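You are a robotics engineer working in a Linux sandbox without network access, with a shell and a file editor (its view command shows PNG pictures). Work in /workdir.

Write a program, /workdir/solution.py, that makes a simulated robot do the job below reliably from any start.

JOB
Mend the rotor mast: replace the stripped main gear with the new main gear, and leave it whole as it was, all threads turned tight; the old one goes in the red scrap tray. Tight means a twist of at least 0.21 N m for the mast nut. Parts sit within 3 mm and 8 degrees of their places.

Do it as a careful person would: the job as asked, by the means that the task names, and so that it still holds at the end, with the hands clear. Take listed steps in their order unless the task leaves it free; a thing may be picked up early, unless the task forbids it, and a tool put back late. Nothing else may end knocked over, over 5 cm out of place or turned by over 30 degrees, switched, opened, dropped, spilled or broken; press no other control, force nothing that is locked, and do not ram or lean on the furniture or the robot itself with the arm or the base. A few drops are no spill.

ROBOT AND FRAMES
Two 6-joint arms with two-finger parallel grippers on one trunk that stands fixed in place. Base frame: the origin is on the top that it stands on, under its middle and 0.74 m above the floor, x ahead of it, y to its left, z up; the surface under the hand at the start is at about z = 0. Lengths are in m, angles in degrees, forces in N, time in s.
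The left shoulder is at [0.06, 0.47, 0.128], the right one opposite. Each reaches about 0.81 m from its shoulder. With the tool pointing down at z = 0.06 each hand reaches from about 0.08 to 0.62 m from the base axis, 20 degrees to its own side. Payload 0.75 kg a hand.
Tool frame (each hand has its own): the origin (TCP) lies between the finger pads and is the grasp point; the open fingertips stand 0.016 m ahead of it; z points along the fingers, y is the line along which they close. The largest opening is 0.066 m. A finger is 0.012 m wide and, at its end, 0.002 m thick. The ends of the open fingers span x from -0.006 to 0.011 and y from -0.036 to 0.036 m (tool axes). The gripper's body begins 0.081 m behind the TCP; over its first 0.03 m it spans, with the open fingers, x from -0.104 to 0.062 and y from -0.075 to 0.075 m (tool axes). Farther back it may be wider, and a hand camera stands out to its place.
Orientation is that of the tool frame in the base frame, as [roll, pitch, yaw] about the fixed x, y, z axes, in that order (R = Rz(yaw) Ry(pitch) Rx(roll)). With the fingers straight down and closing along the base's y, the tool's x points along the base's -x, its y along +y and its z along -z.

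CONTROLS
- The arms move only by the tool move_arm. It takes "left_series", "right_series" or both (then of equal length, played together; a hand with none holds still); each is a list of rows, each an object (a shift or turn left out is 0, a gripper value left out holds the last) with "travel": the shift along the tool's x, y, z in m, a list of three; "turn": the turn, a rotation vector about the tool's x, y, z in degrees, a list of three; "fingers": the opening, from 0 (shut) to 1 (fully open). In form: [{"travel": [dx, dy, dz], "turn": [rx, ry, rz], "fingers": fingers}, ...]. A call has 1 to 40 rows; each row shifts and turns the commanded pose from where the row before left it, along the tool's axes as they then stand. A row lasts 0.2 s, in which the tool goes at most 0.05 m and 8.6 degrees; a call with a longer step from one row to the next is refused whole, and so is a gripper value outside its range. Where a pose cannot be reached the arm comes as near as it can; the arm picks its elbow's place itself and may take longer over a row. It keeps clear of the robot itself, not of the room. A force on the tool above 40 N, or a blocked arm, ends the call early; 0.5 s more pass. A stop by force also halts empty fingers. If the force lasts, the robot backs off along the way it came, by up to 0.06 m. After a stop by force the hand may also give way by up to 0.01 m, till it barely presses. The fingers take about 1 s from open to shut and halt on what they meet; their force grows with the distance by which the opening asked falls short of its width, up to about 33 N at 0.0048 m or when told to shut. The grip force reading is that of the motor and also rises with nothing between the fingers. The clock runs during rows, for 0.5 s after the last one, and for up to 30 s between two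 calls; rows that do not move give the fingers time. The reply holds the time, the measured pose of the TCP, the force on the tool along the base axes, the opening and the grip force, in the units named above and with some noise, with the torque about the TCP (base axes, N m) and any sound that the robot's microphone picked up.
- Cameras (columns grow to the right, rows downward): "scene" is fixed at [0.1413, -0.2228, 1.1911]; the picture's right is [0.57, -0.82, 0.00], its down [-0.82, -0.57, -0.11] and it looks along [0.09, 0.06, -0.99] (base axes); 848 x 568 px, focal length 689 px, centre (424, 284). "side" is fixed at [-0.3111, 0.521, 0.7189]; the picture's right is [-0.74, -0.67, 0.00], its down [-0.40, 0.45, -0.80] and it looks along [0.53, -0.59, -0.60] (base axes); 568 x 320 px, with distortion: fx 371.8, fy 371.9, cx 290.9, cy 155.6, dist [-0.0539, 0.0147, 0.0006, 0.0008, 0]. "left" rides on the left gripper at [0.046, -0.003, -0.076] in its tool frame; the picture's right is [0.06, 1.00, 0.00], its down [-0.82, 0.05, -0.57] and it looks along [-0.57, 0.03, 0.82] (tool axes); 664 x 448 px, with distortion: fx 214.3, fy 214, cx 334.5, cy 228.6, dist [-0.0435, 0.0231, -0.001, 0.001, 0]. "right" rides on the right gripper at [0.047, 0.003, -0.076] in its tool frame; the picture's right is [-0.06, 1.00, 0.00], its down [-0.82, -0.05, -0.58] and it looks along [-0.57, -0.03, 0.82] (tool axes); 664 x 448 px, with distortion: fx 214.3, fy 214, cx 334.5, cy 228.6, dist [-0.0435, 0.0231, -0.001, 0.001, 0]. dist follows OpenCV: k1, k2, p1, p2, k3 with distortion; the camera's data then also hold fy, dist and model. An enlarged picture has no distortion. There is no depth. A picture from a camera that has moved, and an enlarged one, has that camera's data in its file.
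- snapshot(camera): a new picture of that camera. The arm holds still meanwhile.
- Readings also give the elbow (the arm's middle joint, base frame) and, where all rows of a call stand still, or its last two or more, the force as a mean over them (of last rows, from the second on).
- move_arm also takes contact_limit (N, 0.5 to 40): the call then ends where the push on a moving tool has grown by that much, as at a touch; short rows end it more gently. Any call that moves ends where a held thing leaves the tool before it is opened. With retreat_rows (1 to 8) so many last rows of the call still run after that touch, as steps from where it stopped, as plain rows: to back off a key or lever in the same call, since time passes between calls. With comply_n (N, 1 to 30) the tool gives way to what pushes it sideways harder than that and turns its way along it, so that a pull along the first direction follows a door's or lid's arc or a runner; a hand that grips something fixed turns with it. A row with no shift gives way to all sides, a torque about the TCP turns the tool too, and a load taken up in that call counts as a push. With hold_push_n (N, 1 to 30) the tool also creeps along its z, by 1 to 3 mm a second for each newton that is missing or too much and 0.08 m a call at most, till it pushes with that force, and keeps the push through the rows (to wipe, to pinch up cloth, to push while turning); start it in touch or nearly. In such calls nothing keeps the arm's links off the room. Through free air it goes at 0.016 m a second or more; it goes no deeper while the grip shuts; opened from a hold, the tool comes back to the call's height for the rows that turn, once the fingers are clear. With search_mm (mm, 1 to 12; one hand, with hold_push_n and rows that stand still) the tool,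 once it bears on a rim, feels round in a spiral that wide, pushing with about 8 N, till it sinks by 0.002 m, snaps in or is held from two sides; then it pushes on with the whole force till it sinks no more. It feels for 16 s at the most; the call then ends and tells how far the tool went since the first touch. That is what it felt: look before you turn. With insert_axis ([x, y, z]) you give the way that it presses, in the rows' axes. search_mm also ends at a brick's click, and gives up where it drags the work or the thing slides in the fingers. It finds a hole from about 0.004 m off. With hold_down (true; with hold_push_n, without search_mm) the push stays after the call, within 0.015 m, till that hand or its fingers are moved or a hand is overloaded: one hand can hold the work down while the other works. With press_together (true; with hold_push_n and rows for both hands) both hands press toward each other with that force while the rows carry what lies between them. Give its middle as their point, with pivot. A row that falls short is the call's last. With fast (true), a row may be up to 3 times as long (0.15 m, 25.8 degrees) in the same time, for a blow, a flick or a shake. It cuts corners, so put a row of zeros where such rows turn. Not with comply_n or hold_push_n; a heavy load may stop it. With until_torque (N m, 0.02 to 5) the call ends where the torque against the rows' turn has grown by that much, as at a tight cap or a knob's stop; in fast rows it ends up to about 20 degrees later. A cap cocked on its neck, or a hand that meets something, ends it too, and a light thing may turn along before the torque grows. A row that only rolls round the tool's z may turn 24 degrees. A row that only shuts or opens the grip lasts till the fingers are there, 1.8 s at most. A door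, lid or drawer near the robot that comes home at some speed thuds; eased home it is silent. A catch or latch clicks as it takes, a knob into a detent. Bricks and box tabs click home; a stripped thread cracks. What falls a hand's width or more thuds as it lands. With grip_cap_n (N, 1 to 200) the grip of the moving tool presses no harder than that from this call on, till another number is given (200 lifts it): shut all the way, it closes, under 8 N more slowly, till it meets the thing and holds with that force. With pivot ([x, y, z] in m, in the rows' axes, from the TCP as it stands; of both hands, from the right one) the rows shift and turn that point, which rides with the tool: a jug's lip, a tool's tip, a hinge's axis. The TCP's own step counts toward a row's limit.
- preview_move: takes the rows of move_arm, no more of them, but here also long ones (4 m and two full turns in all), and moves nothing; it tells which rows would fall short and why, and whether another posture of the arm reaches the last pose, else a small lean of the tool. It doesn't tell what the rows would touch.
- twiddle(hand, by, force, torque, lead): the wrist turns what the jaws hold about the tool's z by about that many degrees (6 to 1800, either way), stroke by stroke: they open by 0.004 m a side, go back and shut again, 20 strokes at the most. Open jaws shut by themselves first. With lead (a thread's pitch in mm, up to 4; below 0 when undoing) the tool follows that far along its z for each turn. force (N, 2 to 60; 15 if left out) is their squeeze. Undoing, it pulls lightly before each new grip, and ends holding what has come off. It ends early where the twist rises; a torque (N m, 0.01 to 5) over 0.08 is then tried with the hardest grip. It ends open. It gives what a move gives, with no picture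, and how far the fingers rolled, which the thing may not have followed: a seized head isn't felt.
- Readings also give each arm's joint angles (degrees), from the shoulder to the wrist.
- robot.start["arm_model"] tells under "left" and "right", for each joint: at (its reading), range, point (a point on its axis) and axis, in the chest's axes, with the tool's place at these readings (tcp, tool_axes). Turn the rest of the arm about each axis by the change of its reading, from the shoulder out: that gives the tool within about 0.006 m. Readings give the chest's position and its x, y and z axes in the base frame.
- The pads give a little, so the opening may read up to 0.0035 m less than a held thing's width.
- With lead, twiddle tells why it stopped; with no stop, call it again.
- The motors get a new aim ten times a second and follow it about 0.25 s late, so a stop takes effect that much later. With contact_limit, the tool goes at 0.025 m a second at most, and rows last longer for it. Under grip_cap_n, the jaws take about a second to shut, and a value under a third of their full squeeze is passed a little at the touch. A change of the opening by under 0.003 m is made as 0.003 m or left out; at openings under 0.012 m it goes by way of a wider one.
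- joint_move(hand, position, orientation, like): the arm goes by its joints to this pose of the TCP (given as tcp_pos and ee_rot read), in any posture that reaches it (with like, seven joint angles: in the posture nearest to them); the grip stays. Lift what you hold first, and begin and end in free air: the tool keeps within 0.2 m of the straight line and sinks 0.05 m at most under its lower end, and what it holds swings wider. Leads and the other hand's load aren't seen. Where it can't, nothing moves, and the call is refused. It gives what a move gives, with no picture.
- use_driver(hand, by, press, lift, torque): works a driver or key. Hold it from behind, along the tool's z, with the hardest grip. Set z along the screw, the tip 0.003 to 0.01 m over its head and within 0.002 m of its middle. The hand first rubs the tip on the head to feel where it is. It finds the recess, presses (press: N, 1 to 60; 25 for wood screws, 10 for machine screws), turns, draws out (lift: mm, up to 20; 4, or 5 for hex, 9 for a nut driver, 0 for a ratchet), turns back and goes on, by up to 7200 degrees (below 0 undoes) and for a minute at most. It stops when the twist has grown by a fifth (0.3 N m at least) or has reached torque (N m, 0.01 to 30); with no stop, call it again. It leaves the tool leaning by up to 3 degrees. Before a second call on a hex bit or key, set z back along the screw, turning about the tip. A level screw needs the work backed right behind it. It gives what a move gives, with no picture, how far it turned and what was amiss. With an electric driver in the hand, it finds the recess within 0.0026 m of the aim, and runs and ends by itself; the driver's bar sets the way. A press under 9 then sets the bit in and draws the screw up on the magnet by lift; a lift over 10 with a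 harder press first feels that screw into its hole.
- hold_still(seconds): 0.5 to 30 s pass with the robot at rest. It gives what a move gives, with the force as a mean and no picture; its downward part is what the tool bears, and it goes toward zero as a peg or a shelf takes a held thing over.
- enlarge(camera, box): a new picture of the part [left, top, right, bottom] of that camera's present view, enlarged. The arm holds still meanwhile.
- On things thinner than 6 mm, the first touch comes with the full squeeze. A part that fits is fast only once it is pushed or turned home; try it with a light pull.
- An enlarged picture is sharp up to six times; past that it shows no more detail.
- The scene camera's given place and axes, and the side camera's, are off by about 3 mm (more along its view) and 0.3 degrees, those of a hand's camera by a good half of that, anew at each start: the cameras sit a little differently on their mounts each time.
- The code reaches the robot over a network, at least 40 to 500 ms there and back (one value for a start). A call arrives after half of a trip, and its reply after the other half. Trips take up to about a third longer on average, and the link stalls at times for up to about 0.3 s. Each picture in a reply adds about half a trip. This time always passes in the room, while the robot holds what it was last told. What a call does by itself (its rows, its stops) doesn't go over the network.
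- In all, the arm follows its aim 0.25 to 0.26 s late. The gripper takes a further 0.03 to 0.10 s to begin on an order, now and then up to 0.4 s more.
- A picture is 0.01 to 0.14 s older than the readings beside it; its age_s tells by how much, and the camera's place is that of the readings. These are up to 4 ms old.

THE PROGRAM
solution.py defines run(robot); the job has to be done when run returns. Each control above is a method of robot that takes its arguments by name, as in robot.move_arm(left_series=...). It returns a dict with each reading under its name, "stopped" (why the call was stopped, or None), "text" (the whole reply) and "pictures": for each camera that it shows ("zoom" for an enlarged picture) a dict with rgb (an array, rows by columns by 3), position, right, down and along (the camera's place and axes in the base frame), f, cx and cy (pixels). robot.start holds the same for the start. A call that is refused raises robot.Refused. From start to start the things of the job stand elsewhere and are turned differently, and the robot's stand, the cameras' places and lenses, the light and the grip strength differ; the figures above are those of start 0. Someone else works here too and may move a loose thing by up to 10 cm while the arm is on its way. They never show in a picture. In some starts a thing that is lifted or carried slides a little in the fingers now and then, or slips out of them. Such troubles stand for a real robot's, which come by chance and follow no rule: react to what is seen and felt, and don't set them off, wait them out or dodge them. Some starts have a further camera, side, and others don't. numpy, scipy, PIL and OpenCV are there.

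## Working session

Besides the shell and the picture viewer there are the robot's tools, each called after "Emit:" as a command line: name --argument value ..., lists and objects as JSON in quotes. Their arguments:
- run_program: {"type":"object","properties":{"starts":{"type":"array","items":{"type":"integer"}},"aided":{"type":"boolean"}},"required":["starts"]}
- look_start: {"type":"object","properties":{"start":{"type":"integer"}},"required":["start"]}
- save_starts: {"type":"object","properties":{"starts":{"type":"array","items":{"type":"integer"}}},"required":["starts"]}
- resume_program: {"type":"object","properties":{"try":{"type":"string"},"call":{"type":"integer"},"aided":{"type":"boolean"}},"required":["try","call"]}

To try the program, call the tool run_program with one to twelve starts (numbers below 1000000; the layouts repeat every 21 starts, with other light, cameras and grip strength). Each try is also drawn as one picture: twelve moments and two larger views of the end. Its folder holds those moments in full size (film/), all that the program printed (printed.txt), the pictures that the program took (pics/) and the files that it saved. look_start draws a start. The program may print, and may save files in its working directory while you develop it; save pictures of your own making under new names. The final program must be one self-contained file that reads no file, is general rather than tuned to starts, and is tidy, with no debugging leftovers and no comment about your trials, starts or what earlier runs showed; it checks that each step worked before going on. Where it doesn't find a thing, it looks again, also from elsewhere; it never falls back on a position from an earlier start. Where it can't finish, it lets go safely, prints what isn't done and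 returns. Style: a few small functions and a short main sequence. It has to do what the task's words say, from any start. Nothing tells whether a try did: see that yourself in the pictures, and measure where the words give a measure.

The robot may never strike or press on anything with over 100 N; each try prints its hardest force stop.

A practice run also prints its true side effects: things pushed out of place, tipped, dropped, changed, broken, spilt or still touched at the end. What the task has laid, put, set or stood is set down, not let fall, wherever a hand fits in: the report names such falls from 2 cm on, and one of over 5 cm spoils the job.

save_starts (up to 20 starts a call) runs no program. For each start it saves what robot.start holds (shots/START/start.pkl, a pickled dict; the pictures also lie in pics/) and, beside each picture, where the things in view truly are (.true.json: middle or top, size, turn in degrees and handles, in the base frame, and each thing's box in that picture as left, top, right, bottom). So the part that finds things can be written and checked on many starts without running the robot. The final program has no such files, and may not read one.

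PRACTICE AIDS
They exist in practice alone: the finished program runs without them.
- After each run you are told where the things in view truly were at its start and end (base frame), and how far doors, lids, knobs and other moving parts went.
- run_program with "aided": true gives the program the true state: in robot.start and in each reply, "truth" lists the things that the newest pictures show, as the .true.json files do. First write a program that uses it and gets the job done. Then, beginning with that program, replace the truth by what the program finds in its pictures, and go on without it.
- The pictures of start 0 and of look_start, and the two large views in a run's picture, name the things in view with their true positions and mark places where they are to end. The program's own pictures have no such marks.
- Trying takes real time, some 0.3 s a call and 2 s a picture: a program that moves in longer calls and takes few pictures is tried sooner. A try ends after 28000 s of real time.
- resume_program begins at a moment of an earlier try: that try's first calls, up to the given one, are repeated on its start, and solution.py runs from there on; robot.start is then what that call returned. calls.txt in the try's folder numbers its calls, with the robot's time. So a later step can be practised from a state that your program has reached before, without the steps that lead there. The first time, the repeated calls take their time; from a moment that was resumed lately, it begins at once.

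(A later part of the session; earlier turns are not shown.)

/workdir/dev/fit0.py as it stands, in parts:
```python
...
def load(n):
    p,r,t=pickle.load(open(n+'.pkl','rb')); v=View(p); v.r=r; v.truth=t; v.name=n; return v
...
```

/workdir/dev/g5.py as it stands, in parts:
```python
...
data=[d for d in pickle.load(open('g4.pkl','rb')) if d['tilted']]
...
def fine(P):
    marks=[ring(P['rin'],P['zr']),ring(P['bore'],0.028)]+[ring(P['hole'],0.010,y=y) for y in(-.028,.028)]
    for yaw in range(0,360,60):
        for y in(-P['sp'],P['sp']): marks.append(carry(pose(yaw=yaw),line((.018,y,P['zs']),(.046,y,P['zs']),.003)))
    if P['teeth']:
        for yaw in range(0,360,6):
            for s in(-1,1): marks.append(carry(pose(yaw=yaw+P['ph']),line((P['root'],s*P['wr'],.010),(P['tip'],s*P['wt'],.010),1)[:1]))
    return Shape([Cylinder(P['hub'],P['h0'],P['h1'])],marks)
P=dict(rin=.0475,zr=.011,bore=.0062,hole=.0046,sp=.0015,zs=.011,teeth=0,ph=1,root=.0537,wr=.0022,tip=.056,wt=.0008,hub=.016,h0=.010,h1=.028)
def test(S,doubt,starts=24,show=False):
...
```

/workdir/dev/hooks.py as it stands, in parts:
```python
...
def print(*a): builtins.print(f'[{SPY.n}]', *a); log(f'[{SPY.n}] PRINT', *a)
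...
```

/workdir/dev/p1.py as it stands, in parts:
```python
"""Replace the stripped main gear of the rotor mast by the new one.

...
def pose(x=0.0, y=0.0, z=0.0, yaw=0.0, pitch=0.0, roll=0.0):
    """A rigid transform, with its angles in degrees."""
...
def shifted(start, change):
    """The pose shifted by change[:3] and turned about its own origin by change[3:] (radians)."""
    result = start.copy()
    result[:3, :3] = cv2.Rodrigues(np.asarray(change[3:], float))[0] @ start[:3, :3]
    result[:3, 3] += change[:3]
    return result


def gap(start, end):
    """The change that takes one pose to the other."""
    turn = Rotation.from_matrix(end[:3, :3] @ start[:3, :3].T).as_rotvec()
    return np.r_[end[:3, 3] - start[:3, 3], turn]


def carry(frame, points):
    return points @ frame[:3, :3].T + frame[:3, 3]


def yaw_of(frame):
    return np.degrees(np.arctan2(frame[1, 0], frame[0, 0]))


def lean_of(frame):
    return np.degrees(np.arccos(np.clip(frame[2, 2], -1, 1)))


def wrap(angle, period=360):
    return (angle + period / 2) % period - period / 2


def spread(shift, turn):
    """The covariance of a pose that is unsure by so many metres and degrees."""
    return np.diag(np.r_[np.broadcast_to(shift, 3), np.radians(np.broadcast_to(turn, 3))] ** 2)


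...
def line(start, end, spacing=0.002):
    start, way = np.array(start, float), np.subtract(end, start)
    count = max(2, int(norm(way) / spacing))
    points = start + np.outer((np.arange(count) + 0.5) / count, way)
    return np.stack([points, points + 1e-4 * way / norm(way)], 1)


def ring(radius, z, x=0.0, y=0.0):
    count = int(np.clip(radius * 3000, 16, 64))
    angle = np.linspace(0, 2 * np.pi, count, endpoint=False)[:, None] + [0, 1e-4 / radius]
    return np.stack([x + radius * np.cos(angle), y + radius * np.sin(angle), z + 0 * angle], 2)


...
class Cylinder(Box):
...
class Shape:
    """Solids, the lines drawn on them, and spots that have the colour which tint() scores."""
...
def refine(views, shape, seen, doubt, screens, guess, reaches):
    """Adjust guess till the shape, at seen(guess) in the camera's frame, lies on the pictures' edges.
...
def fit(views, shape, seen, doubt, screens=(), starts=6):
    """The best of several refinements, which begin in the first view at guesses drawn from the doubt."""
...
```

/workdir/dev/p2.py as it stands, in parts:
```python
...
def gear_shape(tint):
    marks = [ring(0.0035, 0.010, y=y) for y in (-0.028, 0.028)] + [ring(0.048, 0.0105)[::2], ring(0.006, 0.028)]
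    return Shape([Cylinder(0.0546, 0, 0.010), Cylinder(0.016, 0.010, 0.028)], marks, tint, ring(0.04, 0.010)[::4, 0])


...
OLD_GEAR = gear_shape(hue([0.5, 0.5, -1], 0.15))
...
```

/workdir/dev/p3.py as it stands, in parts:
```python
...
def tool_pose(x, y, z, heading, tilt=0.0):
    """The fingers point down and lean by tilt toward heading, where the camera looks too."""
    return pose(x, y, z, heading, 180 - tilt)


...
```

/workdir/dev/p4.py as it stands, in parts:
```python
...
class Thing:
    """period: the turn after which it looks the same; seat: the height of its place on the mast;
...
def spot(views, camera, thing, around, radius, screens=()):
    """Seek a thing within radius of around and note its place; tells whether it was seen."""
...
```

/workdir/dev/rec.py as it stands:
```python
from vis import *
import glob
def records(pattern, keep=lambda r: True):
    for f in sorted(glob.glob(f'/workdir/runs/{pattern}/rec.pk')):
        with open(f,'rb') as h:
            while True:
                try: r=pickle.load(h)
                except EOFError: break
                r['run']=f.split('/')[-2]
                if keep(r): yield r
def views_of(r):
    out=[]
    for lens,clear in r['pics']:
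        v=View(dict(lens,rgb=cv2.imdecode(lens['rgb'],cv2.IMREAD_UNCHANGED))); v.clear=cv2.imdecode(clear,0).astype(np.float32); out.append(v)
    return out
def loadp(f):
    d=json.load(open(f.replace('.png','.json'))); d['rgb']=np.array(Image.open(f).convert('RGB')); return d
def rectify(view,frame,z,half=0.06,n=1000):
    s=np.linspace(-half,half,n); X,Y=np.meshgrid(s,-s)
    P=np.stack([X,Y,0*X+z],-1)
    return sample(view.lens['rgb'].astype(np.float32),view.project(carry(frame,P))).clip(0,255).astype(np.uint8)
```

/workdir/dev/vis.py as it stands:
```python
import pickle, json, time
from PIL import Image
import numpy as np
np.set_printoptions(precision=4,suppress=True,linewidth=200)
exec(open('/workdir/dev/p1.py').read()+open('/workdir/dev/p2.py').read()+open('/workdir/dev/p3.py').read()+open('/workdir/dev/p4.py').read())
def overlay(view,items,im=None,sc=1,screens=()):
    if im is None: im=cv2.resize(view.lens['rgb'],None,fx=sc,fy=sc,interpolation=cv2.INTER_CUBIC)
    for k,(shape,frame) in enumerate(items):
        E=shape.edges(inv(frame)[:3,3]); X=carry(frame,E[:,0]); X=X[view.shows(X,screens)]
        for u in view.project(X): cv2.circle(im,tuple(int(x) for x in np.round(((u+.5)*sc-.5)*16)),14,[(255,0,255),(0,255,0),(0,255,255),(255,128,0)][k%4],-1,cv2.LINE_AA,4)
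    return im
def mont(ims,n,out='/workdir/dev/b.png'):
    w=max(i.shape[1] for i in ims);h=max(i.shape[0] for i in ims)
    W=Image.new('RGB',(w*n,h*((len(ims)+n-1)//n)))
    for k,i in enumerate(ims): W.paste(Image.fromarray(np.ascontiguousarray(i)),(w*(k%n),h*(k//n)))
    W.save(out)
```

View /workdir/dev/b.png

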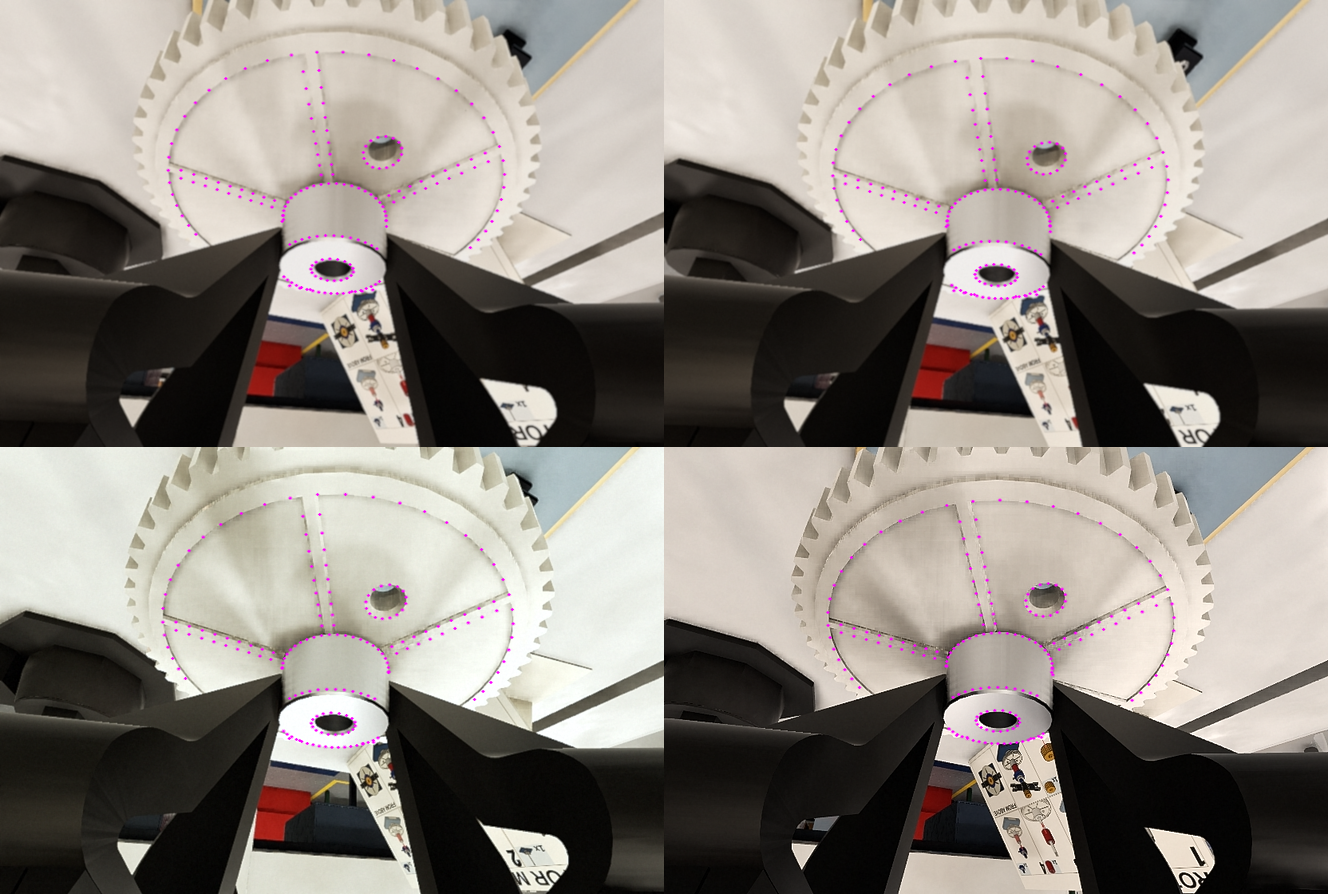

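```bash
cd /workdir/runs; awk '/==== step 7/,/==== step 8/' 022_start10/log.txt | grep -v "   move\|look" | cut -c1-210; grep -h "spot new gear" 022_*/log.txt | sed 's/.*r0/r0/' | cut -c1-120 | awk '{print}' | head -70
```

```text
==== step 7 fit the new gear at call 228 (694 s, cpu 43)
[237] spot new gear True r0.12 c0.56 s0.60 t1.00 [ 67.5 271.   10.6] y-79.7 l2.4 |est-true [0.8 0.5 0.6] ty101.0 tt0
[241] spot new gear True r0.01 c0.48 s0.69 t1.00 [ 67.2 270.8  10.1] y-77.8 l0.6 |est-true [ 0.3 -0.1  0.1] ty101.0 tt0
[248] hold True new gear s0.69 w0.0305 d [ 1.   0.6 -0.3] [-0.   0.9 -1.1] part [ 69.2 199.8  59.2] y1.2 l0.9 |est-true [ 0.4 -0.3 -0.8] ty179.0 tt1
[250] lower x1 -0.8 part [ 71.  199.9   9.2] y0.1 l0.1 F[-0.3, 1.1, 16.4]
[265] spot new gear True r0.12 c0.54 s0.62 t1.00 [ 70.  200.4  11. ] y-2.6 l1.7 |est-true [-0.2  0.8  1. ] ty178.0 tt0
[269] spot new gear True r0.01 c0.51 s0.64 t1.00 [ 70.4 199.2  10.2] y5.8 l0.2 |est-true [ 0.5 -0.8  0.2] ty178.0 tt0
[280] hold True new gear s0.48 w0.0307 d [ 3.   0.4 -2.6] [0.  0.3 0.4] part [ -1.5   4.7 200.8] y-0.4 l0.9 |est-true [-0.6  2.6  1.8] ty172.0 tt1
[287] lower x6 12.3 part [-0.1  0.6 58.3] y0.0 l0.1 F[-2.0, 6.3, 8.0]
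[293] hold True new gear s0.53 w0.0305 d [ 0.8  0.2 -0.8] [0.5 1.9 1.6] part [  0.7   3.1 201. ] y-1.3 l2.1 |est-true [-0.3  2.6  2. ] ty177.0 tt2
[304] lower x7 2.0 part [-0.4  0.7 48. ] y0.1 l0.5 F[-3.8, 9.3, 10.9]
[308] spot new gear True r0.006 c0.43 s0.65 t1.00 [ 0.2 -1.2 46.7] y-2.8 l0.1 |est-true [ 0.2 -0.2  0.7] ty179.0 tt0
==== step 8 refit the block at call 311 (945 s, cpu 56)
r0.45 c0.66 s0.70 t1.00 [  1.9 338.2   9.9] y-32.3 l1.5 |est-true [-0.4  0.2 -0.1] ty-31.0 tt0
r0.12 c0.60 s0.56 t1.00 [  1.8 338.   11.4] y-31.2 l1.3 |est-true [-0.5 -0.2  1.4] ty-31.0 tt0
r0.01 c0.47 s0.63 t1.00 [  1.9 337.7  10.6] y-30.4 l1.0 |est-true [ 0.2 -0.3  0.6] ty-31.0 tt0
r0.12 c0.55 s0.57 t1.00 [ 69.4 201.   12.1] y-0.5 l1.6 |est-true [-0.9  1.3  2.1] ty-1.0 tt0
r0.01 c0.52 s0.56 t1.00 [ 69.  201.5  12.2] y-0.1 l0.6 |est-true [-0.9  1.3  2.2] ty-1.0 tt0
r0.006 c0.43 s0.62 t1.00 [ 0.2 -0.9 46.5] y-1.3 l0.1 |est-true [0.2 0.1 0.5] ty1.0 tt0
r0.45 c0.68 s0.78 t1.00 [ 67.2 271.2  10.7] y-78.7 l3.4 |est-true [-0.1 -0.5  0.6] ty101.0 tt0
r0.12 c0.56 s0.60 t1.00 [ 67.5 271.   10.6] y-79.7 l2.4 |est-true [0.8 0.5 0.6] ty101.0 tt0
r0.01 c0.48 s0.69 t1.00 [ 67.2 270.8  10.1] y-77.8 l0.6 |est-true [ 0.3 -0.1  0.1] ty101.0 tt0
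r0.12 c0.54 s0.62 t1.00 [ 70.  200.4  11. ] y-2.6 l1.7 |est-true [-0.2  0.8  1. ] ty178.0 tt0
r0.01 c0.51 s0.64 t1.00 [ 70.4 199.2  10.2] y5.8 l0.2 |est-true [ 0.5 -0.8  0.2] ty178.0 tt0
r0.006 c0.43 s0.65 t1.00 [ 0.2 -1.2 46.7] y-2.8 l0.1 |est-true [ 0.2 -0.2  0.7] ty179.0 tt0
r0.45 c0.62 s0.72 t1.00 [-80.7 286.1  10.3] y-64.3 l3.3 |est-true [ 0.6 -0.5  1.3] ty-64.0 tt9
r0.12 c0.43 s0.57 t1.00 [-79.7 285.7  10.2] y-65.1 l7.4 |est-true [ 0.5 -0.2  1. ] ty-64.0 tt9
r0.01 c0.38 s0.59 t1.00 [-79.5 285.8   8.7] y-64.4 l9.9 |est-true [ 0.1 -0.2 -0.5] ty-64.0 tt9
r0.12 c0.51 s0.61 t1.00 [ 69.9 200.1  10.5] y-1.2 l1.3 |est-true [0.1 0.4 0.5] ty-1.0 tt0
r0.01 c0.45 s0.55 t1.00 [ 69.9 198.9   9.9] y1.0 l0.2 |est-true [-0.1 -1.1 -0.1] ty-1.0 tt0
r0.006 c0.41 s0.60 t1.00 [ 0.1 -0.1 46. ] y15.9 l0.1 |est-true [ 0.  -0.1  0. ] ty-1.0 tt0
r0.006 c0.09 s0.60 t1.00 [-0.3  0.  47.5] y3.7 l0.1 |est-true [-0.3  0.   1.5] ty-1.0 tt0
r0.45 c0.64 s0.73 t1.00 [ 50.8 208.2  10.2] y77.1 l2.7 |est-true [ 0.1 -0.4  0.2] ty258.0 tt0
r0.12 c0.55 s0.70 t1.00 [ 51.  207.6  10.3] y77.4 l1.0 |est-true [ 0.1 -0.2  0.3] ty258.0 tt0
r0.01 c0.44 s0.71 t1.00 [ 50.8 207.8  10.3] y78.7 l0.5 |est-true [-0.3 -0.3  0.3] ty258.0 tt0
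r0.12 c0.55 s0.73 t1.00 [ 71.4 199.5  10.5] y0.8 l0.9 |est-true [0.2 0.7 0.5] ty180.0 tt0
r0.01 c0.52 s0.70 t1.00 [ 71.3 199.3  10.2] y-1.5 l0.1 |est-true [0.3 0.2 0.2] ty180.0 tt0
r0.12 c0.54 s0.71 t1.00 [102.5 147.5  10.8] y4.2 l1.1 |est-true [-0.8  0.6  0.8] ty184.0 tt0
r0.01 c0.49 s0.72 t1.00 [102.3 147.   10.8] y5.0 l0.3 |est-true [-0.7  0.1  0.8] ty184.0 tt0
r0.12 c0.53 s0.71 t1.00 [ 71.2 199.7  10.3] y-0.8 l0.6 |est-true [-0.8  0.8  0.3] ty179.0 tt0
r0.01 c0.50 s0.70 t1.00 [ 71.  199.   10.2] y-3.2 l0.2 |est-true [-1.   0.   0.2] ty179.0 tt0
r0.006 c0.46 s0.71 t1.00 [ 0.1  0.3 45.5] y-1.0 l0.1 |est-true [-0.9  1.3 -0.5] ty181.0 tt0
r0.45 c0.72 s0.66 t1.00 [-62.  152.6  10.5] y20.3 l2.5 |est-true [-0.6  1.3  0.5] ty20.0 tt0
r0.12 c0.55 s0.62 t1.00 [-61.9 151.1  10.6] y19.3 l1.3 |est-true [-0.2  0.3  0.6] ty20.0 tt0
r0.01 c0.47 s0.70 t1.00 [-61.8 150.9   9.7] y20.5 l0.3 |est-true [ 0.2 -0.  -0.3] ty20.0 tt0
r0.12 c0.53 s0.67 t1.00 [ 67.8 201.3  10.8] y-1.0 l1.6 |est-true [-0.4  0.6  0.8] ty-1.0 tt0
r0.01 c0.04 s0.09 t-1.00 [ 67.8 201.3  10.8] y-1.0 l1.6 |est-true [-45.4 -38.4   0.8] ty-4.0 tt0
r0.12 c0.57 s0.65 t1.00 [112.4 240.   11.2] y-3.6 l0.7 |est-true [-0.7 -0.1  1.2] ty-4.0 tt0
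r0.01 c0.51 s0.70 t1.00 [112.7 240.1  10.7] y-3.1 l0.4 |est-true [-0.2  0.1  0.7] ty-4.0 tt0
r0.12 c0.52 s0.65 t1.00 [ 68.8 201.4  11.6] y-1.0 l1.6 |est-true [-0.4  0.7  1.6] ty-1.0 tt0
r0.01 c0.48 s0.59 t1.00 [ 69.6 200.   10.2] y1.5 l0.3 |est-true [ 0.7 -0.9  0.2] ty-1.0 tt0
r0.006 c0.47 s0.68 t1.00 [ 0.1 -0.2 46.2] y-2.7 l0.1 |est-true [ 0.1 -0.2  0.2] ty-1.0 tt0
r0.45 c0.63 s0.73 t1.00 [-82.7 294.7  10.3] y4.5 l1.9 |est-true [ 0.9 -0.5  1.3] ty184.0 tt9
r0.12 c0.42 s0.60 t1.00 [-82.2 294.9  10.2] y4.1 l7.2 |est-true [ 0.  -0.2  1.1] ty184.0 tt9
r0.01 c0.45 s0.69 t1.00 [-81.8 294.8   9.1] y3.9 l9.0 |est-true [ 0.  -0.2 -0.1] ty184.0 tt9
r0.12 c0.51 s0.63 t1.00 [ 69.8 199.7  10.5] y-0.8 l1.8 |est-true [-0.6 -0.2  0.5] ty179.0 tt0
r0.01 c0.47 s0.67 t1.00 [ 69.9 199.4  10.1] y2.3 l0.2 |est-true [-0.1 -0.6  0.1] ty179.0 tt0
r0.006 c0.44 s0.71 t1.00 [ 0.1  0.4 45.5] y1.8 l0.0 |est-true [-0.9  0.4 -0.5] ty179.0 tt0
r0.45 c0.68 s0.74 t1.00 [ -3.7 270.5  10.7] y-59.0 l4.1 |est-true [ 0.3 -0.5  0.7] ty-60.0 tt0
r0.12 c0.55 s0.69 t1.00 [ -3.6 269.7  10.1] y-60.0 l1.9 |est-true [0.6 0.2 0.1] ty-60.0 tt0
r0.01 c0.49 s0.75 t1.00 [ -3.8 269.7  10.1] y-58.6 l0.4 |est-true [ 0.2 -0.3  0.1] ty-60.0 tt0
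r0.12 c0.56 s0.66 t1.00 [ 69.7 201.2  10.3] y-1.4 l1.0 |est-true [0.8 1.5 0.3] ty-1.0 tt0
r0.01 c0.52 s0.70 t1.00 [ 69.5 200.3  10.2] y-3.3 l0.2 |est-true [0.5 0.3 0.2] ty-1.0 tt0
r0.006 c0.45 s0.74 t1.00 [-0.1 -0.5 46.2] y-0.8 l0.0 |est-true [-0.1  0.6  0.2] ty1.0 tt0
r0.45 c0.74 s0.73 t1.00 [ 60.9 287.3  10.6] y38.1 l2.6 |est-true [-0.4 -0.3  0.6] ty38.0 tt0
r0.12 c0.61 s0.60 t1.00 [ 61.3 287.7  12.4] y37.4 l1.7 |est-true [0.6 0.9 2.4] ty38.0 tt0
r0.01 c0.47 s0.66 t1.00 [ 61.2 286.8  11.1] y37.7 l0.2 |est-true [ 0.2 -0.1  1.1] ty38.0 tt0
r0.12 c0.52 s0.58 t1.00 [ 70.6 202.1  11.2] y-1.5 l1.8 |est-true [0.7 0.6 1.2] ty-1.0 tt0
r0.01 c0.54 s0.59 t1.00 [ 70.6 201.   10.4] y1.3 l0.5 |est-true [ 0.7 -0.9  0.4] ty-1.0 tt0
r0.12 c0.55 s0.59 t1.00 [102.7 146.1  12. ] y0.5 l1.6 |est-true [0.1 1.3 2. ] ty0.0 tt0
r0.01 c0.47 s0.63 t1.00 [102.5 144.9  10.8] y0.2 l0.9 |est-true [-0.7  0.   0.8] ty0.0 tt0
r0.12 c0.53 s0.55 t1.00 [ 71.  201.2  11.1] y-1.4 l1.6 |est-true [-0.   1.6  1.1] ty-1.0 tt0
r0.01 c0.54 s0.61 t1.00 [ 70.5 200.5  10.5] y1.4 l0.4 |est-true [-0.4  0.6  0.5] ty-1.0 tt0
r0.006 c0.45 s0.65 t1.00 [ 0.1 -0.1 46.2] y-2.4 l0.1 |est-true [-0.9  1.   0.2] ty-1.0 tt0
r0.45 c0.62 s0.73 t1.00 [ 51.6 310.4  10.5] y-67.1 l2.6 |est-true [ 0.9 -0.2  0.5] ty-68.0 tt0
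r0.12 c0.52 s0.61 t1.00 [ 53.7 309.6   8.1] y-69.1 l0.7 |est-true [ 2.8 -0.4 -1.9] ty-68.0 tt0
r0.01 c0.48 s0.78 t1.00 [ 53.  309.2   7.4] y-67.7 l0.9 |est-true [ 1.9 -0.6 -2.6] ty-68.0 tt0
r0.12 c0.53 s0.65 t1.00 [ 71.3 200.5   9.9] y-0.5 l1.4 |est-true [ 0.4  0.8 -0.1] ty-2.0 tt0
r0.01 c0.50 s0.63 t1.00 [ 70.9 199.1   9.9] y-3.5 l0.3 |est-true [-0.1 -0.8 -0.1] ty-2.0 tt0
r0.006 c0.42 s0.72 t1.00 [ 0.  -0.4 46.3] y-0.4 l0.1 |est-true [0.  0.6 0.3] ty1.0 tt0
r0.45 c0.68 s0.74 t1.00 [-19.3 315.4  10.4] y49.0 l2.2 |est-true [ 0.9 -0.1  0.4] ty229.0 tt0
r0.12 c0.55 s0.62 t1.00 [-19.5 315.3  10.2] y49.0 l2.3 |est-true [0.8 0.7 0.2] ty229.0 tt0
r0.01 c0.46 s0.66 t1.00 [-20.  314.9   9.8] y48.8 l0.3 |est-true [ 0.  -0.  -0.2] ty229.0 tt0
```

```bash
cd /workdir/dev; cat > g6.py <<'E'
from g5 import *
# calibration set: held tilted (zoom), near looks (wide), upright held (zoom)
def doubt_in(R,shift,turn):
    M=np.kron(np.eye(2),R); return M@spread(shift,turn)@M.T
items=[]
for d in data[::2]:
    R=d['prior'][:3,:3]
    h0=d['prior']@pose(yaw=wrap(d['ty']-d['yaw'],180)); 
    items.append(dict(v=d['views'][1:],fr=inv(d['eye'])@h0,kind='t'))
for r in records('022_*',lambda r:r['thing']=='new gear' and r['radius']==0.01):
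    t=r['truth'].get('main gear')
    if not t or t['tilt']>1 or norm(np.subtract(t['centre'][:2],r['site'])-r['around'][:2,3])>.01: continue
    pl=pose(*r['around'][:2,3],.010,t['yaw']+90)
    items.append(dict(v=views_of(r),fr=inv(r['camera'])@pl,kind='n'))
print(len(items))
P.update(zr=.011,zs=.011)
def run(P,starts=0):
    S=fine(P); out=[]
    for it in items:
        seen=lambda c:shifted(it['fr'],c)
        if starts: ch,_,s=fit(it['v'],S,seen,spread(.002,2),starts=starts); it['fr']=seen(ch)
        else: ch,_,s=refine(it['v'],S,seen,spread(.002,2),(),np.zeros(6),(3,2.5))
        out.append(s)
    return np.mean(out)
print(run(P,16))
for it_ in range(3):
    for k,st in dict(rin=3e-4,zr=4e-4,bore=2e-4,hole=2e-4,sp=2e-4,zs=4e-4,h1=3e-4,h0=3e-4).items():
        sc=[(run(dict(P,**{k:P[k]+j*st})),P[k]+j*st) for j in(-2,-1,0,1,2)]
        P[k]=max(sc)[1]; print(k,round(P[k],5),np.round([s for s,_ in sc],3),flush=True)
    print(run(P,8),P)
pickle.dump(P,open('g6.pkl','wb'))
S=fine(P); mont([overlay(it['v'][0],[(S,it['fr'])]) for it in (items[0],items[3],items[-1],items[-2])],2)
E
time python g6.py
```

```text
42
0.6034274182227233
rin 0.0475 [0.576 0.597 0.605 0.601 0.582]
zr 0.0106 [0.6   0.611 0.605 0.596 0.587]
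bore 0.0058 [0.62  0.617 0.611 0.604 0.596]
hole 0.0044 [0.623 0.623 0.62  0.611 0.6  ]
sp 0.0017 [0.607 0.616 0.623 0.624 0.613]
zs 0.011 [0.607 0.616 0.624 0.606 0.584]
h1 0.0283 [0.599 0.611 0.624 0.635 0.628]
h0 0.0097 [0.631 0.638 0.635 0.627 0.623]
0.639253716480769 {'rin': 0.0475, 'zr': 0.0106, 'bore': 0.0058, 'hole': 0.0044, 'sp': 0.0017000000000000001, 'zs': 0.011, 'teeth': 0, 'ph': 1, 'root': 0.0537, 'wr': 0.0022, 'tip': 0.056, 'wt': 0.0008, 'hub': 0.016, 'h0': 0.0097, 'h1': 0.028300000000000002}
rin 0.0478 [0.599 0.626 0.64  0.642 0.62 ]
zr 0.0106 [0.61  0.637 0.642 0.628 0.608]
bore 0.0054 [0.643 0.643 0.642 0.638 0.633]
hole 0.0044 [0.639 0.642 0.643 0.64  0.631]
sp 0.0015 [0.64  0.647 0.643 0.625 0.614]
zs 0.011 [0.642 0.646 0.647 0.622 0.602]
h1 0.0286 [0.616 0.629 0.647 0.655 0.637]
h0 0.0097 [0.634 0.645 0.655 0.654 0.645]
0.6558973870209951 {'rin': 0.0478, 'zr': 0.0106, 'bore': 0.005399999999999999, 'hole': 0.0044, 'sp': 0.0015, 'zs': 0.011, 'teeth': 0, 'ph': 1, 'root': 0.0537, 'wr': 0.0022, 'tip': 0.056, 'wt': 0.0008, 'hub': 0.016, 'h0': 0.0097, 'h1': 0.028600000000000004}
rin 0.0481 [0.617 0.644 0.656 0.658 0.651]
zr 0.0106 [0.617 0.635 0.658 0.652 0.632]
bore 0.0054 [0.652 0.657 0.658 0.654 0.648]
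hole 0.0044 [0.654 0.657 0.658 0.656 0.648]
sp 0.0015 [0.646 0.655 0.658 0.65  0.631]
zs 0.011 [0.652 0.655 0.658 0.636 0.614]
h1 0.0286 [0.627 0.643 0.658 0.649 0.635]
h0 0.0097 [0.642 0.653 0.658 0.652 0.643]
0.65934248725502 {'rin': 0.048100000000000004, 'zr': 0.0106, 'bore': 0.005399999999999999, 'hole': 0.0044, 'sp': 0.0015, 'zs': 0.011, 'teeth': 0, 'ph': 1, 'root': 0.0537, 'wr': 0.0022, 'tip': 0.056, 'wt': 0.0008, 'hub': 0.016, 'h0': 0.0097, 'h1': 0.028600000000000004}
real	0m50.756s
user	0m50.360s
sys	0m0.456s
```

View /workdir/dev/b.png

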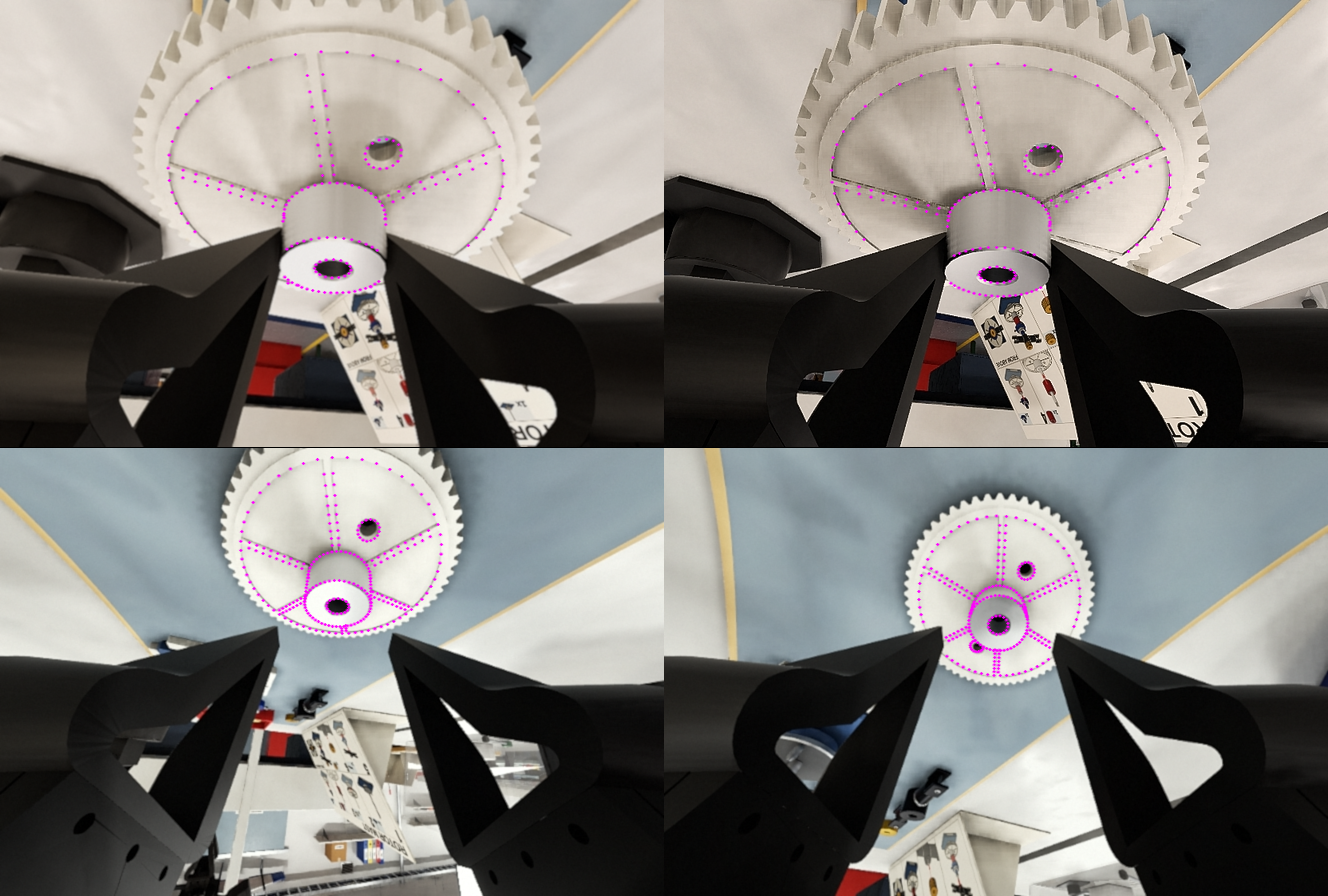

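```bash
cd /workdir/dev; cat > g7.py <<'E'
from g5 import *
P=pickle.load(open('g6.pkl','rb'))
R=inv(tool_pose(0,0,0,0,32))[:3,:3]   # upright axes seen from the tool; x = heading
M=np.kron(np.eye(2),R)
doubt=M@spread([.0015,.001,.004],[1,5,5])@M.T
for Q in (P,dict(P,teeth=1)):
    ims=test(fine(Q),doubt,40)
E
time python g7.py
```

```text
_start0 old [-0.7  2.1  2.3] 1.9 new [ 0.35 -0.23  0.15  1.02  0.63] d [0.5 0.1 3.4] [ 0.1 -0.7  0.2]
_start0 old [-1.6  2.   2.2] 2.0 new [-0.62 -0.3   0.03  1.42  0.62] d [-1.   0.2  3.2] [ 0.3 -0.2  0.7]
start10 old [-0.6  2.6  1.8] 7.6 new [ 0.49  0.49 -0.24  8.17  0.69] d [2.  0.6 0.5] [-0.2 -0.2 -0.1]
start10 old [-0.3  2.6  2. ] 1.7 new [0.87 0.43 0.1  7.61 0.7 ] d [-0.3  0.5  2.2] [-2.7  1.2 -3.4]
start11 old [ 0.2 -0.4  0.4] 2.5 new [ 0.05 -0.14 -0.14  2.08  0.71] d [ 0.2  0.4 -0.2] [-0.2 -0.4  0. ]
start15 old [-1.2  1.8  1.5] -1.4 new [-0.21 -0.56 -0.53 -2.28  0.76] d [1.4 0.2 0.9] [ 0.1 -0.7  0.4]
start15 old [-1.5  1.7  1.6] -2.1 new [-0.45 -0.55 -0.3  -2.6   0.74] d [-0.3  0.   2.4] [-0.6  1.9 -1.5]
start15 old [-1.4  2.   1.3] -3.0 new [-0.24 -0.17 -0.43 -2.7   0.72] d [0.  0.3 2. ] [-1.2  3.3 -1.2]
start15 old [-1.3  1.8  1.9] -3.6 new [-0.31 -0.99 -0.31 -3.43  0.62] d [1.8 0.3 0.2] [-0.8 10.3 -0.1]
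start15 old [-0.6  1.1  0.6] -3.7 new [-0.33  0.78 -0.28 -2.77  0.76] d [1.  0.2 0.2] [-1.2 -0.3 -1.8]
start15 old [-0.5  1.5  0.7] -1.3 new [-0.29  1.06 -0.11 -1.99  0.75] d [ 0.5 -0.   0.4] [ 0.3  1.  -0.2]
start17 old [-0.5 -0.7  0.2] 3.1 new [-0.44 -0.91 -0.6   2.33  0.71] d [0.5 0.3 0.1] [ 0.  -0.7  0.5]
start19 old [-2.   0.3 -1.6] 2.6 new [-1.93  0.   -2.43  2.54  0.74] d [0.2 0.2 0.9] [-0.2 -0.3 -0.2]
_start2 old [0.8 0.3 0.8] -1.9 new [ 0.84 -0.11  0.01 -2.09  0.76] d [1.2 0.1 0.1] [ 0.1 -0.2 -0. ]
_start3 old [-0.7  1.9  2.4] 1.9 new [ 0.32 -0.48  0.45  2.78  0.66] d [0.1 0.6 1.6] [-0.7 -0.8 -0.3]
_start3 old [-0.9  1.3  1.6] -0.4 new [ 0.14 -0.88  0.13  2.2   0.61] d [ 1. -0.  1.] [-1.9  7.8 -3.8]
_start3 old [-1.   2.1  1.7] -0.5 new [ 0.3  -0.63  0.14  2.15  0.57] d [0.3 0.  1.3] [-2.1  3.4 -2.8]
_start3 old [-1.4  2.1  1.8] -1.4 new [-0.42 -0.23  0.8   2.17  0.56] d [-0.4  0.2  1.8] [-2.9  3.6 -1.9]
_start3 old [-0.5  0.9  0.3] 2.2 new [-0.22  0.55 -0.54  1.8   0.67] d [ 0.3  0.7 -0.2] [-0.3 -0.3  0.3]
_start5 old [-0.2  1.4  1.9] -3.5 new [-0.09  1.22  1.04 -3.67  0.71] d [-0.8  0.   0. ] [-0.1 -0.6 -0.2]
_start6 old [-0.3 -0.3 -0.4] 0.7 new [-0.17 -0.47 -1.22 -0.86  0.7 ] d [1.1 0.1 0.5] [ 0.  -0.3 -0.2]
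_start8 old [-1.  -0.1  0.4] 0.7 new [-1.02 -0.17 -0.47 -1.95  0.71] d [ 0.2  0.2 -0.2] [-0.1 -0.2  0.2]
_start9 old [-0.   0.5  0.6] 2.2 new [ 0.22  0.2  -0.34 -2.06  0.68] d [0.2 0.1 0.6] [ 0.1 -0.2  0.2]
mean [-0.1385 -0.0904 -0.2226  0.4291  0.6857] sd [0.5837 0.5947 0.662  3.1909 0.0587]
_start0 old [-0.7  2.1  2.3] 1.9 new [0.16 0.29 0.24 0.31 0.62] d [0.9 0.1 3.1] [ 0.6 -0.7  0.7]
_start0 old [-1.6  2.   2.2] 2.0 new [-0.75  0.2   0.15  0.65  0.62] d [-0.7  0.2  2.8] [ 0.8 -0.3  1.3]
start10 old [-0.6  2.6  1.8] 7.6 new [ 0.49  0.51 -0.31  8.2   0.62] d [2.1 0.7 0.5] [-0.3 -0.  -0.1]
start10 old [-0.3  2.6  2. ] 1.7 new [0.78 0.92 0.26 7.69 0.65] d [0.  0.6 1.8] [-2.6  1.1 -3.5]
start11 old [ 0.2 -0.4  0.4] 2.5 new [ 0.06 -0.02 -0.17  2.08  0.64] d [ 0.4  0.4 -0.2] [-0.1 -0.2 -0. ]
start15 old [-1.2  1.8  1.5] -1.4 new [-0.4  -0.06 -0.4  -2.35  0.69] d [1.8 0.3 0.5] [ 0.1 -0.7  0.4]
start15 old [-1.5  1.7  1.6] -2.1 new [-0.45 -0.41 -0.31 -2.85  0.67] d [-0.3  0.   2.4] [-0.4  1.8 -1.4]
start15 old [-1.4  2.   1.3] -3.0 new [-0.3   0.33 -0.22 -2.67  0.67] d [0.2 0.4 1.5] [-1.2  3.1 -1.2]
start15 old [-1.3  1.8  1.9] -3.6 new [-0.42 -0.06  0.19 -8.51  0.57] d [ 2.   0.6 -0.7] [2.2 9.9 4. ]
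start15 old [-0.6  1.1  0.6] -3.7 new [-0.32  0.94 -0.3  -2.94  0.69] d [1.1 0.2 0.1] [-0.9 -0.2 -1.8]
start15 old [-0.5  1.5  0.7] -1.3 new [-0.45  1.61  0.04 -2.1   0.66] d [0.9 0.  0. ] [ 0.3  0.9 -0.1]
start17 old [-0.5 -0.7  0.2] 3.1 new [-0.56 -0.39 -0.33  2.35  0.66] d [ 0.8  0.4 -0.4] [ 0.1 -0.8  0.5]
start19 old [-2.   0.3 -1.6] 2.6 new [-1.9   0.13 -2.44  2.59  0.67] d [0.3 0.2 0.9] [-0.2 -0.3 -0.2]
_start2 old [0.8 0.3 0.8] -1.9 new [ 0.83 -0.07 -0.04 -2.11  0.7 ] d [1.3 0.1 0.1] [ 0.1 -0.   0. ]
_start3 old [-0.7  1.9  2.4] 1.9 new [0.16 0.12 0.71 2.8  0.65] d [0.5 0.7 1.1] [-0.7 -0.7 -0.4]
_start3 old [-0.9  1.3  1.6] -0.4 new [-0.15 -0.26  0.11 -3.43  0.56] d [ 1.6 -0.1  0.5] [1.3 8.2 0.9]
_start3 old [-1.   2.1  1.7] -0.5 new [ 0.11 -0.15  0.12  2.5   0.63] d [0.8 0.  0.8] [-2.4  4.  -3. ]
_start3 old [-1.4  2.1  1.8] -1.4 new [-0.41  0.15  0.45  2.58  0.61] d [0.3 0.2 1.5] [-3.1  5.1 -2.3]
_start3 old [-0.5  0.9  0.3] 2.2 new [-0.21  0.89 -0.46  2.03  0.63] d [ 0.5  0.8 -0.4] [-0.4 -0.4  0.1]
_start5 old [-0.2  1.4  1.9] -3.5 new [-0.16  1.68  1.25 -3.66  0.67] d [-0.5  0.1 -0.4] [ 0.  -0.7 -0.3]
_start6 old [-0.3 -0.3 -0.4] 0.7 new [-0.17 -0.43 -1.32 -0.94  0.65] d [1.2 0.1 0.5] [ 0.1 -0.1 -0.1]
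_start8 old [-1.  -0.1  0.4] 0.7 new [-1.13  0.36 -0.11 -1.97  0.65] d [ 0.4  0.3 -0.8] [-0.  -0.6  0.2]
_start9 old [-0.   0.5  0.6] 2.2 new [ 0.07  0.75 -0.09 -2.2   0.65] d [0.5 0.1 0.1] [ 0.3 -0.4  0.2]
mean [-0.2224  0.3049 -0.1289 -0.0852  0.6444] sd [0.5698 0.5762 0.6798 3.6926 0.0342]
real	0m23.058s
user	0m23.006s
sys	0m0.192s
```

```bash
cd /workdir/dev; cat > g8.py <<'E'
from rec import *
import collections,sys
NAMES = {'stripped gear': 'stripped main gear', 'new gear': 'main gear'}
def marks():
    m=[ring(.0481,.0106),ring(.0054,.028)]+[ring(.0044,.010,y=y) for y in(-.028,.028)]
    return m+[carry(pose(yaw=yaw),line((.018,y,.011),(.046,y,.011),.003)) for yaw in range(0,360,60) for y in(-.0015,.0015)]
def variant(k,tint):
    sp=ring(0.04, 0.010)[::4, 0]
    if k=='A': return gear_shape(tint)
    if k=='B': return Shape([Cylinder(.0546,0,.010),Cylinder(.016,.0097,.0286)],marks(),tint,sp)
    if k=='C': return Shape([Cylinder(.016,.0097,.0286)],marks(),tint,sp)
    if k=='D': return Shape([Cylinder(.016,.0097,.0286)],marks()+[ring(.0546,.010)[::2]],tint,sp)
rs=list(records('022_*',lambda r:'gear' in r['thing']))
res=collections.defaultdict(list)
for r in rs:
    t=r['truth'].get(NAMES[r['thing']])
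    if not t: continue
    V=views_of(r)
    for k in sys.argv[1]:
        tint=pale if r['thing']=='new gear' else OLD_GEAR.tint
        th=Thing('g',variant(k,tint),180,.046); th.radius=.055
        ok=spot(V,r['camera'],th,r['around'],r['radius'])
        key=(r['thing'],r['radius'],k)
        if not ok: res[key].append(None); continue
        c=carry(th.place,np.array([0,0,.014]))+[*r['site'],0]
        e=np.r_[(c-t['centre'])*1000,wrap(yaw_of(th.place)-t['yaw']-90,180),lean_of(th.place)-t['tilt']]
        res[key].append(e)
        if abs(e[3])>3 or abs(e[:3]).max()>2.5: print(r['run'],r['n'],key,e.round(1))
for key in sorted(res):
    E=np.array([e for e in res[key] if e is not None])
    print(key,len(E),'/',len(res[key]),'mean',E.mean(0).round(2) if len(E) else '','sd',E.std(0).round(2) if len(E) else '')
E
(time python g8.py AB > o1.txt) 2>&1 | grep real & python g8.py CD > o2.txt; wait; cat o1.txt o2.txt
```

```text
real	5m44.455s
022_start10 182 ('stripped gear', 0.006, 'A') [  0.3   0.6   0.  -60.9   0.1]
022_start10 269 ('new gear', 0.01, 'A') [ 0.5 -0.8  0.2  7.8  0.2]
022_start11 181 ('stripped gear', 0.006, 'B') [ -0.   -0.3  -1.  -59.9   0.2]
022_start11 270 ('new gear', 0.006, 'A') [ 0.1 -0.1  0.  16.4  0.1]
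022_start15 203 ('stripped gear', 0.006, 'B') [ -0.3  -0.4  -0.4 -60.2   0.2]
022_start19 180 ('stripped gear', 0.006, 'A') [  0.2   0.2  -0.3 -39.    0.2]
022_start19 203 ('stripped gear', 0.006, 'A') [ -0.3   0.   -0.1 -64.9   0.1]
022_start19 266 ('new gear', 0.01, 'A') [-0.1 -0.6  0.1  3.3  0.2]
022_start3 306 ('new gear', 0.12, 'B') [-1.6  0.9  2.5  3.1  2.3]
022_start5 241 ('new gear', 0.12, 'A') [ 2.8 -0.4 -1.9 -1.1  0.7]
022_start5 241 ('new gear', 0.12, 'B') [ 2.8  0.5 -0.5  1.   1.5]
022_start5 245 ('new gear', 0.01, 'A') [ 1.9 -0.6 -2.6  0.3  0.9]
022_start5 245 ('new gear', 0.01, 'B') [ 1.9 -0.5 -2.7 -1.5  1.1]
022_start5 299 ('new gear', 0.006, 'A') [0.  0.5 0.2 3.3 0.1]
022_start9 266 ('new gear', 0.12, 'A') [-0.3  2.3  2.6  0.5  1.4]
('new gear', 0.006, 'A') 13 / 13 mean [-0.15  0.35  0.24  0.19  0.08] sd [0.44 0.55 0.45 4.95 0.04]
('new gear', 0.006, 'B') 13 / 13 mean [-0.13  0.29 -0.13  0.1   0.19] sd [0.43 0.52 0.58 0.45 0.04]
('new gear', 0.01, 'A') 32 / 34 mean [ 0.09 -0.12  0.21  0.62  0.39] sd [0.55 0.59 0.7  1.88 0.3 ]
('new gear', 0.01, 'B') 32 / 34 mean [ 0.12 -0.09 -0.17 -0.43  0.61] sd [0.55 0.56 0.64 0.85 0.28]
('new gear', 0.12, 'A') 34 / 34 mean [ 0.12  0.52  0.81 -0.11  1.28] sd [0.72 0.64 0.82 0.62 0.84]
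('new gear', 0.12, 'B') 32 / 34 mean [0.04 0.49 1.01 0.54 1.32] sd [0.75 0.72 0.71 1.65 0.75]
('new gear', 0.45, 'A') 12 / 12 mean [ 0.21  0.08  0.52 -0.11  0.96] sd [0.52 0.78 0.42 0.74 3.39]
('new gear', 0.45, 'B') 12 / 12 mean [0.42 0.26 0.47 0.24 0.25] sd [0.43 0.82 0.41 1.65 3.09]
('stripped gear', 0.006, 'A') 28 / 28 mean [ 0.2   0.01  0.33 -4.79  0.07] sd [ 0.26  0.36  0.85 17.82  0.05]
('stripped gear', 0.006, 'B') 28 / 28 mean [ 0.15 -0.19  0.27 -3.84  0.13] sd [ 0.27  0.38  0.89 15.61  0.11]
('stripped gear', 0.12, 'A') 12 / 12 mean [ 0.12  0.25  0.25 -0.57  0.96] sd [0.34 0.3  0.48 0.66 0.38]
('stripped gear', 0.12, 'B') 12 / 12 mean [0.04 0.28 0.22 0.73 1.15] sd [0.37 0.26 0.57 0.72 0.59]
022_start10 201 ('stripped gear', 0.006, 'C') [ 0.8  0.8 -4.   1.9  0. ]
022_start11 202 ('stripped gear', 0.12, 'C') [-0.6  0.9 -2.5 -1.9  1.8]
022_start11 219 ('new gear', 0.01, 'C') [ 0.1  0.3 -0.7 -3.3 -2.3]
022_start11 219 ('new gear', 0.01, 'D') [ 0.1  0.2 -0.7 -3.1 -2.2]
022_start15 10 ('new gear', 0.45, 'C') [ -78.5 -287.7   -0.2   58.6    3.6]
022_start17 204 ('stripped gear', 0.12, 'C') [ 0.3  0.4 -2.5 -1.9  1.9]
022_start2 180 ('stripped gear', 0.006, 'C') [ 0.1  0.  -4.1  1.9  0. ]
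022_start2 205 ('stripped gear', 0.12, 'C') [ 0.3  1.1 -3.3 -1.9  1.6]
022_start5 10 ('new gear', 0.45, 'D') [ 1.   0.6 -0.5 -3.9  2.4]
022_start5 241 ('new gear', 0.12, 'D') [ 2.8  0.4 -0.8  1.   1.5]
022_start5 245 ('new gear', 0.01, 'C') [ 1.9 -0.5 -2.6 -1.5  1. ]
022_start5 245 ('new gear', 0.01, 'D') [ 1.9 -0.5 -2.7 -1.5  1. ]
022_start8 201 ('stripped gear', 0.12, 'C') [-0.   0.3 -2.6 -1.7  1.7]
022_start9 201 ('stripped gear', 0.12, 'C') [ 0.4  0.4 -2.6  1.5  1.9]
022_start9 266 ('new gear', 0.12, 'C') [-0.8  2.5  0.4  0.4  1.3]
('new gear', 0.006, 'C') 13 / 13 mean [-0.14  0.25 -0.33  0.13  0.15] sd [0.45 0.54 0.39 0.62 0.04]
('new gear', 0.006, 'D') 13 / 13 mean [-0.14  0.24 -0.32  0.13  0.15] sd [0.44 0.53 0.37 0.62 0.04]
('new gear', 0.01, 'C') 32 / 34 mean [ 0.13 -0.13 -0.35 -0.44  0.79] sd [0.49 0.46 0.65 0.93 0.83]
('new gear', 0.01, 'D') 32 / 34 mean [ 0.13 -0.13 -0.25 -0.44  0.58] sd [0.5  0.5  0.62 0.88 0.62]
('new gear', 0.12, 'C') 25 / 34 mean [ 0.15  0.67 -0.88  0.03  2.53] sd [0.87 0.71 0.68 1.34 1.23]
('new gear', 0.12, 'D') 28 / 34 mean [0.22 0.36 0.34 0.86 1.28] sd [0.75 0.58 0.56 1.32 1.12]
('new gear', 0.45, 'C') 5 / 12 mean [-15.45 -57.5   -0.07  12.19   2.01] sd [ 31.54 115.08   0.18  23.24   0.96]
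('new gear', 0.45, 'D') 11 / 12 mean [ 0.31 -0.13  0.33 -0.97  0.65] sd [0.52 0.58 0.45 1.75 2.67]
('stripped gear', 0.006, 'C') 28 / 28 mean [ 0.13  0.03 -1.1   0.03  0.08] sd [0.27 0.38 1.1  1.17 0.07]
('stripped gear', 0.006, 'D') 28 / 28 mean [ 0.15 -0.07 -0.43  0.01  0.08] sd [0.29 0.35 0.56 1.1  0.07]
('stripped gear', 0.12, 'C') 12 / 12 mean [ 0.12  0.4  -2.32 -0.71  2.06] sd [0.29 0.39 0.45 1.49 0.35]
('stripped gear', 0.12, 'D') 12 / 12 mean [ 0.19  0.34 -1.28  0.61  1.91] sd [0.32 0.33 0.52 0.6  0.77]
```

```bash
cd /workdir/dev; cat > g9.py <<'E'
from g5 import *
import g5, io, contextlib
def marks():
    m=[ring(.0481,.0106),ring(.0054,.028)]+[ring(.0044,.010,y=y) for y in(-.028,.028)]
    return m+[carry(pose(yaw=yaw),line((.018,y,.011),(.046,y,.011),.003)) for yaw in range(0,360,60) for y in(-.0015,.0015)]
R=inv(tool_pose(0,0,0,0,32))[:3,:3]; M=np.kron(np.eye(2),R)
doubt=M@spread([.0015,.001,.004],[1,5,5])@M.T
ref=None
for k,S in dict(C=Shape([Cylinder(.016,.0097,.0286)],marks()),B=Shape([Cylinder(.0546,0,.010),Cylinder(.016,.0097,.0286)],marks()),D=Shape([Cylinder(.016,.0097,.0286)],marks()+[ring(.0546,.010)[::2]])).items():
  for n in (24,48):
    f=io.StringIO()
    with contextlib.redirect_stdout(f): test(S,doubt,n)
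    new=[d['new'] for d in data]
    if ref is None: ref=new
    G=np.array([gap(a,b) for a,b in zip(ref,new)])*np.r_[[1000]*3,[57.3]*3]
    print(k,n,f.getvalue().split('\n')[-2],'max diff to C',abs(G).max(0).round(1))
E
time python g9.py
```

```text
C 24 mean [-0.1404 -0.0912 -0.2284  0.4718  0.6856] sd [0.5827 0.5958 0.6587 3.2214 0.0584] max diff to C [0. 0. 0. 0. 0. 0.]
C 48 mean [-0.139  -0.0904 -0.2217  0.429   0.6856] sd [0.5833 0.5947 0.6628 3.1927 0.0585] max diff to C [0.2 0.  0.  0.8 0.7 0.5]
B 24 mean [-0.1988 -0.0274 -0.1477  0.3542  0.5824] sd [0.6579 0.636  0.7741 3.1442 0.0518] max diff to C [0.7 0.7 2.1 1.1 3.5 0.8]
B 48 mean [-0.1634 -0.0952 -0.1998  0.3417  0.589 ] sd [0.6389 0.6213 0.688  3.1497 0.041 ] max diff to C [0.7 0.7 1.2 1.1 1.  0.7]
D 24 mean [-0.1392 -0.0959 -0.2503  0.4577  0.6449] sd [0.5847 0.5936 0.65   3.2063 0.0528] max diff to C [0.2 0.1 0.1 0.3 0.8 0.1]
D 48 mean [-0.138  -0.0858 -0.2315  0.2555  0.6446] sd [0.5849 0.5833 0.6559 3.4532 0.0538] max diff to C [0.1 0.2 0.5 2.3 0.3 2.8]
real	0m44.378s
user	0m44.310s
sys	0m0.184s
```

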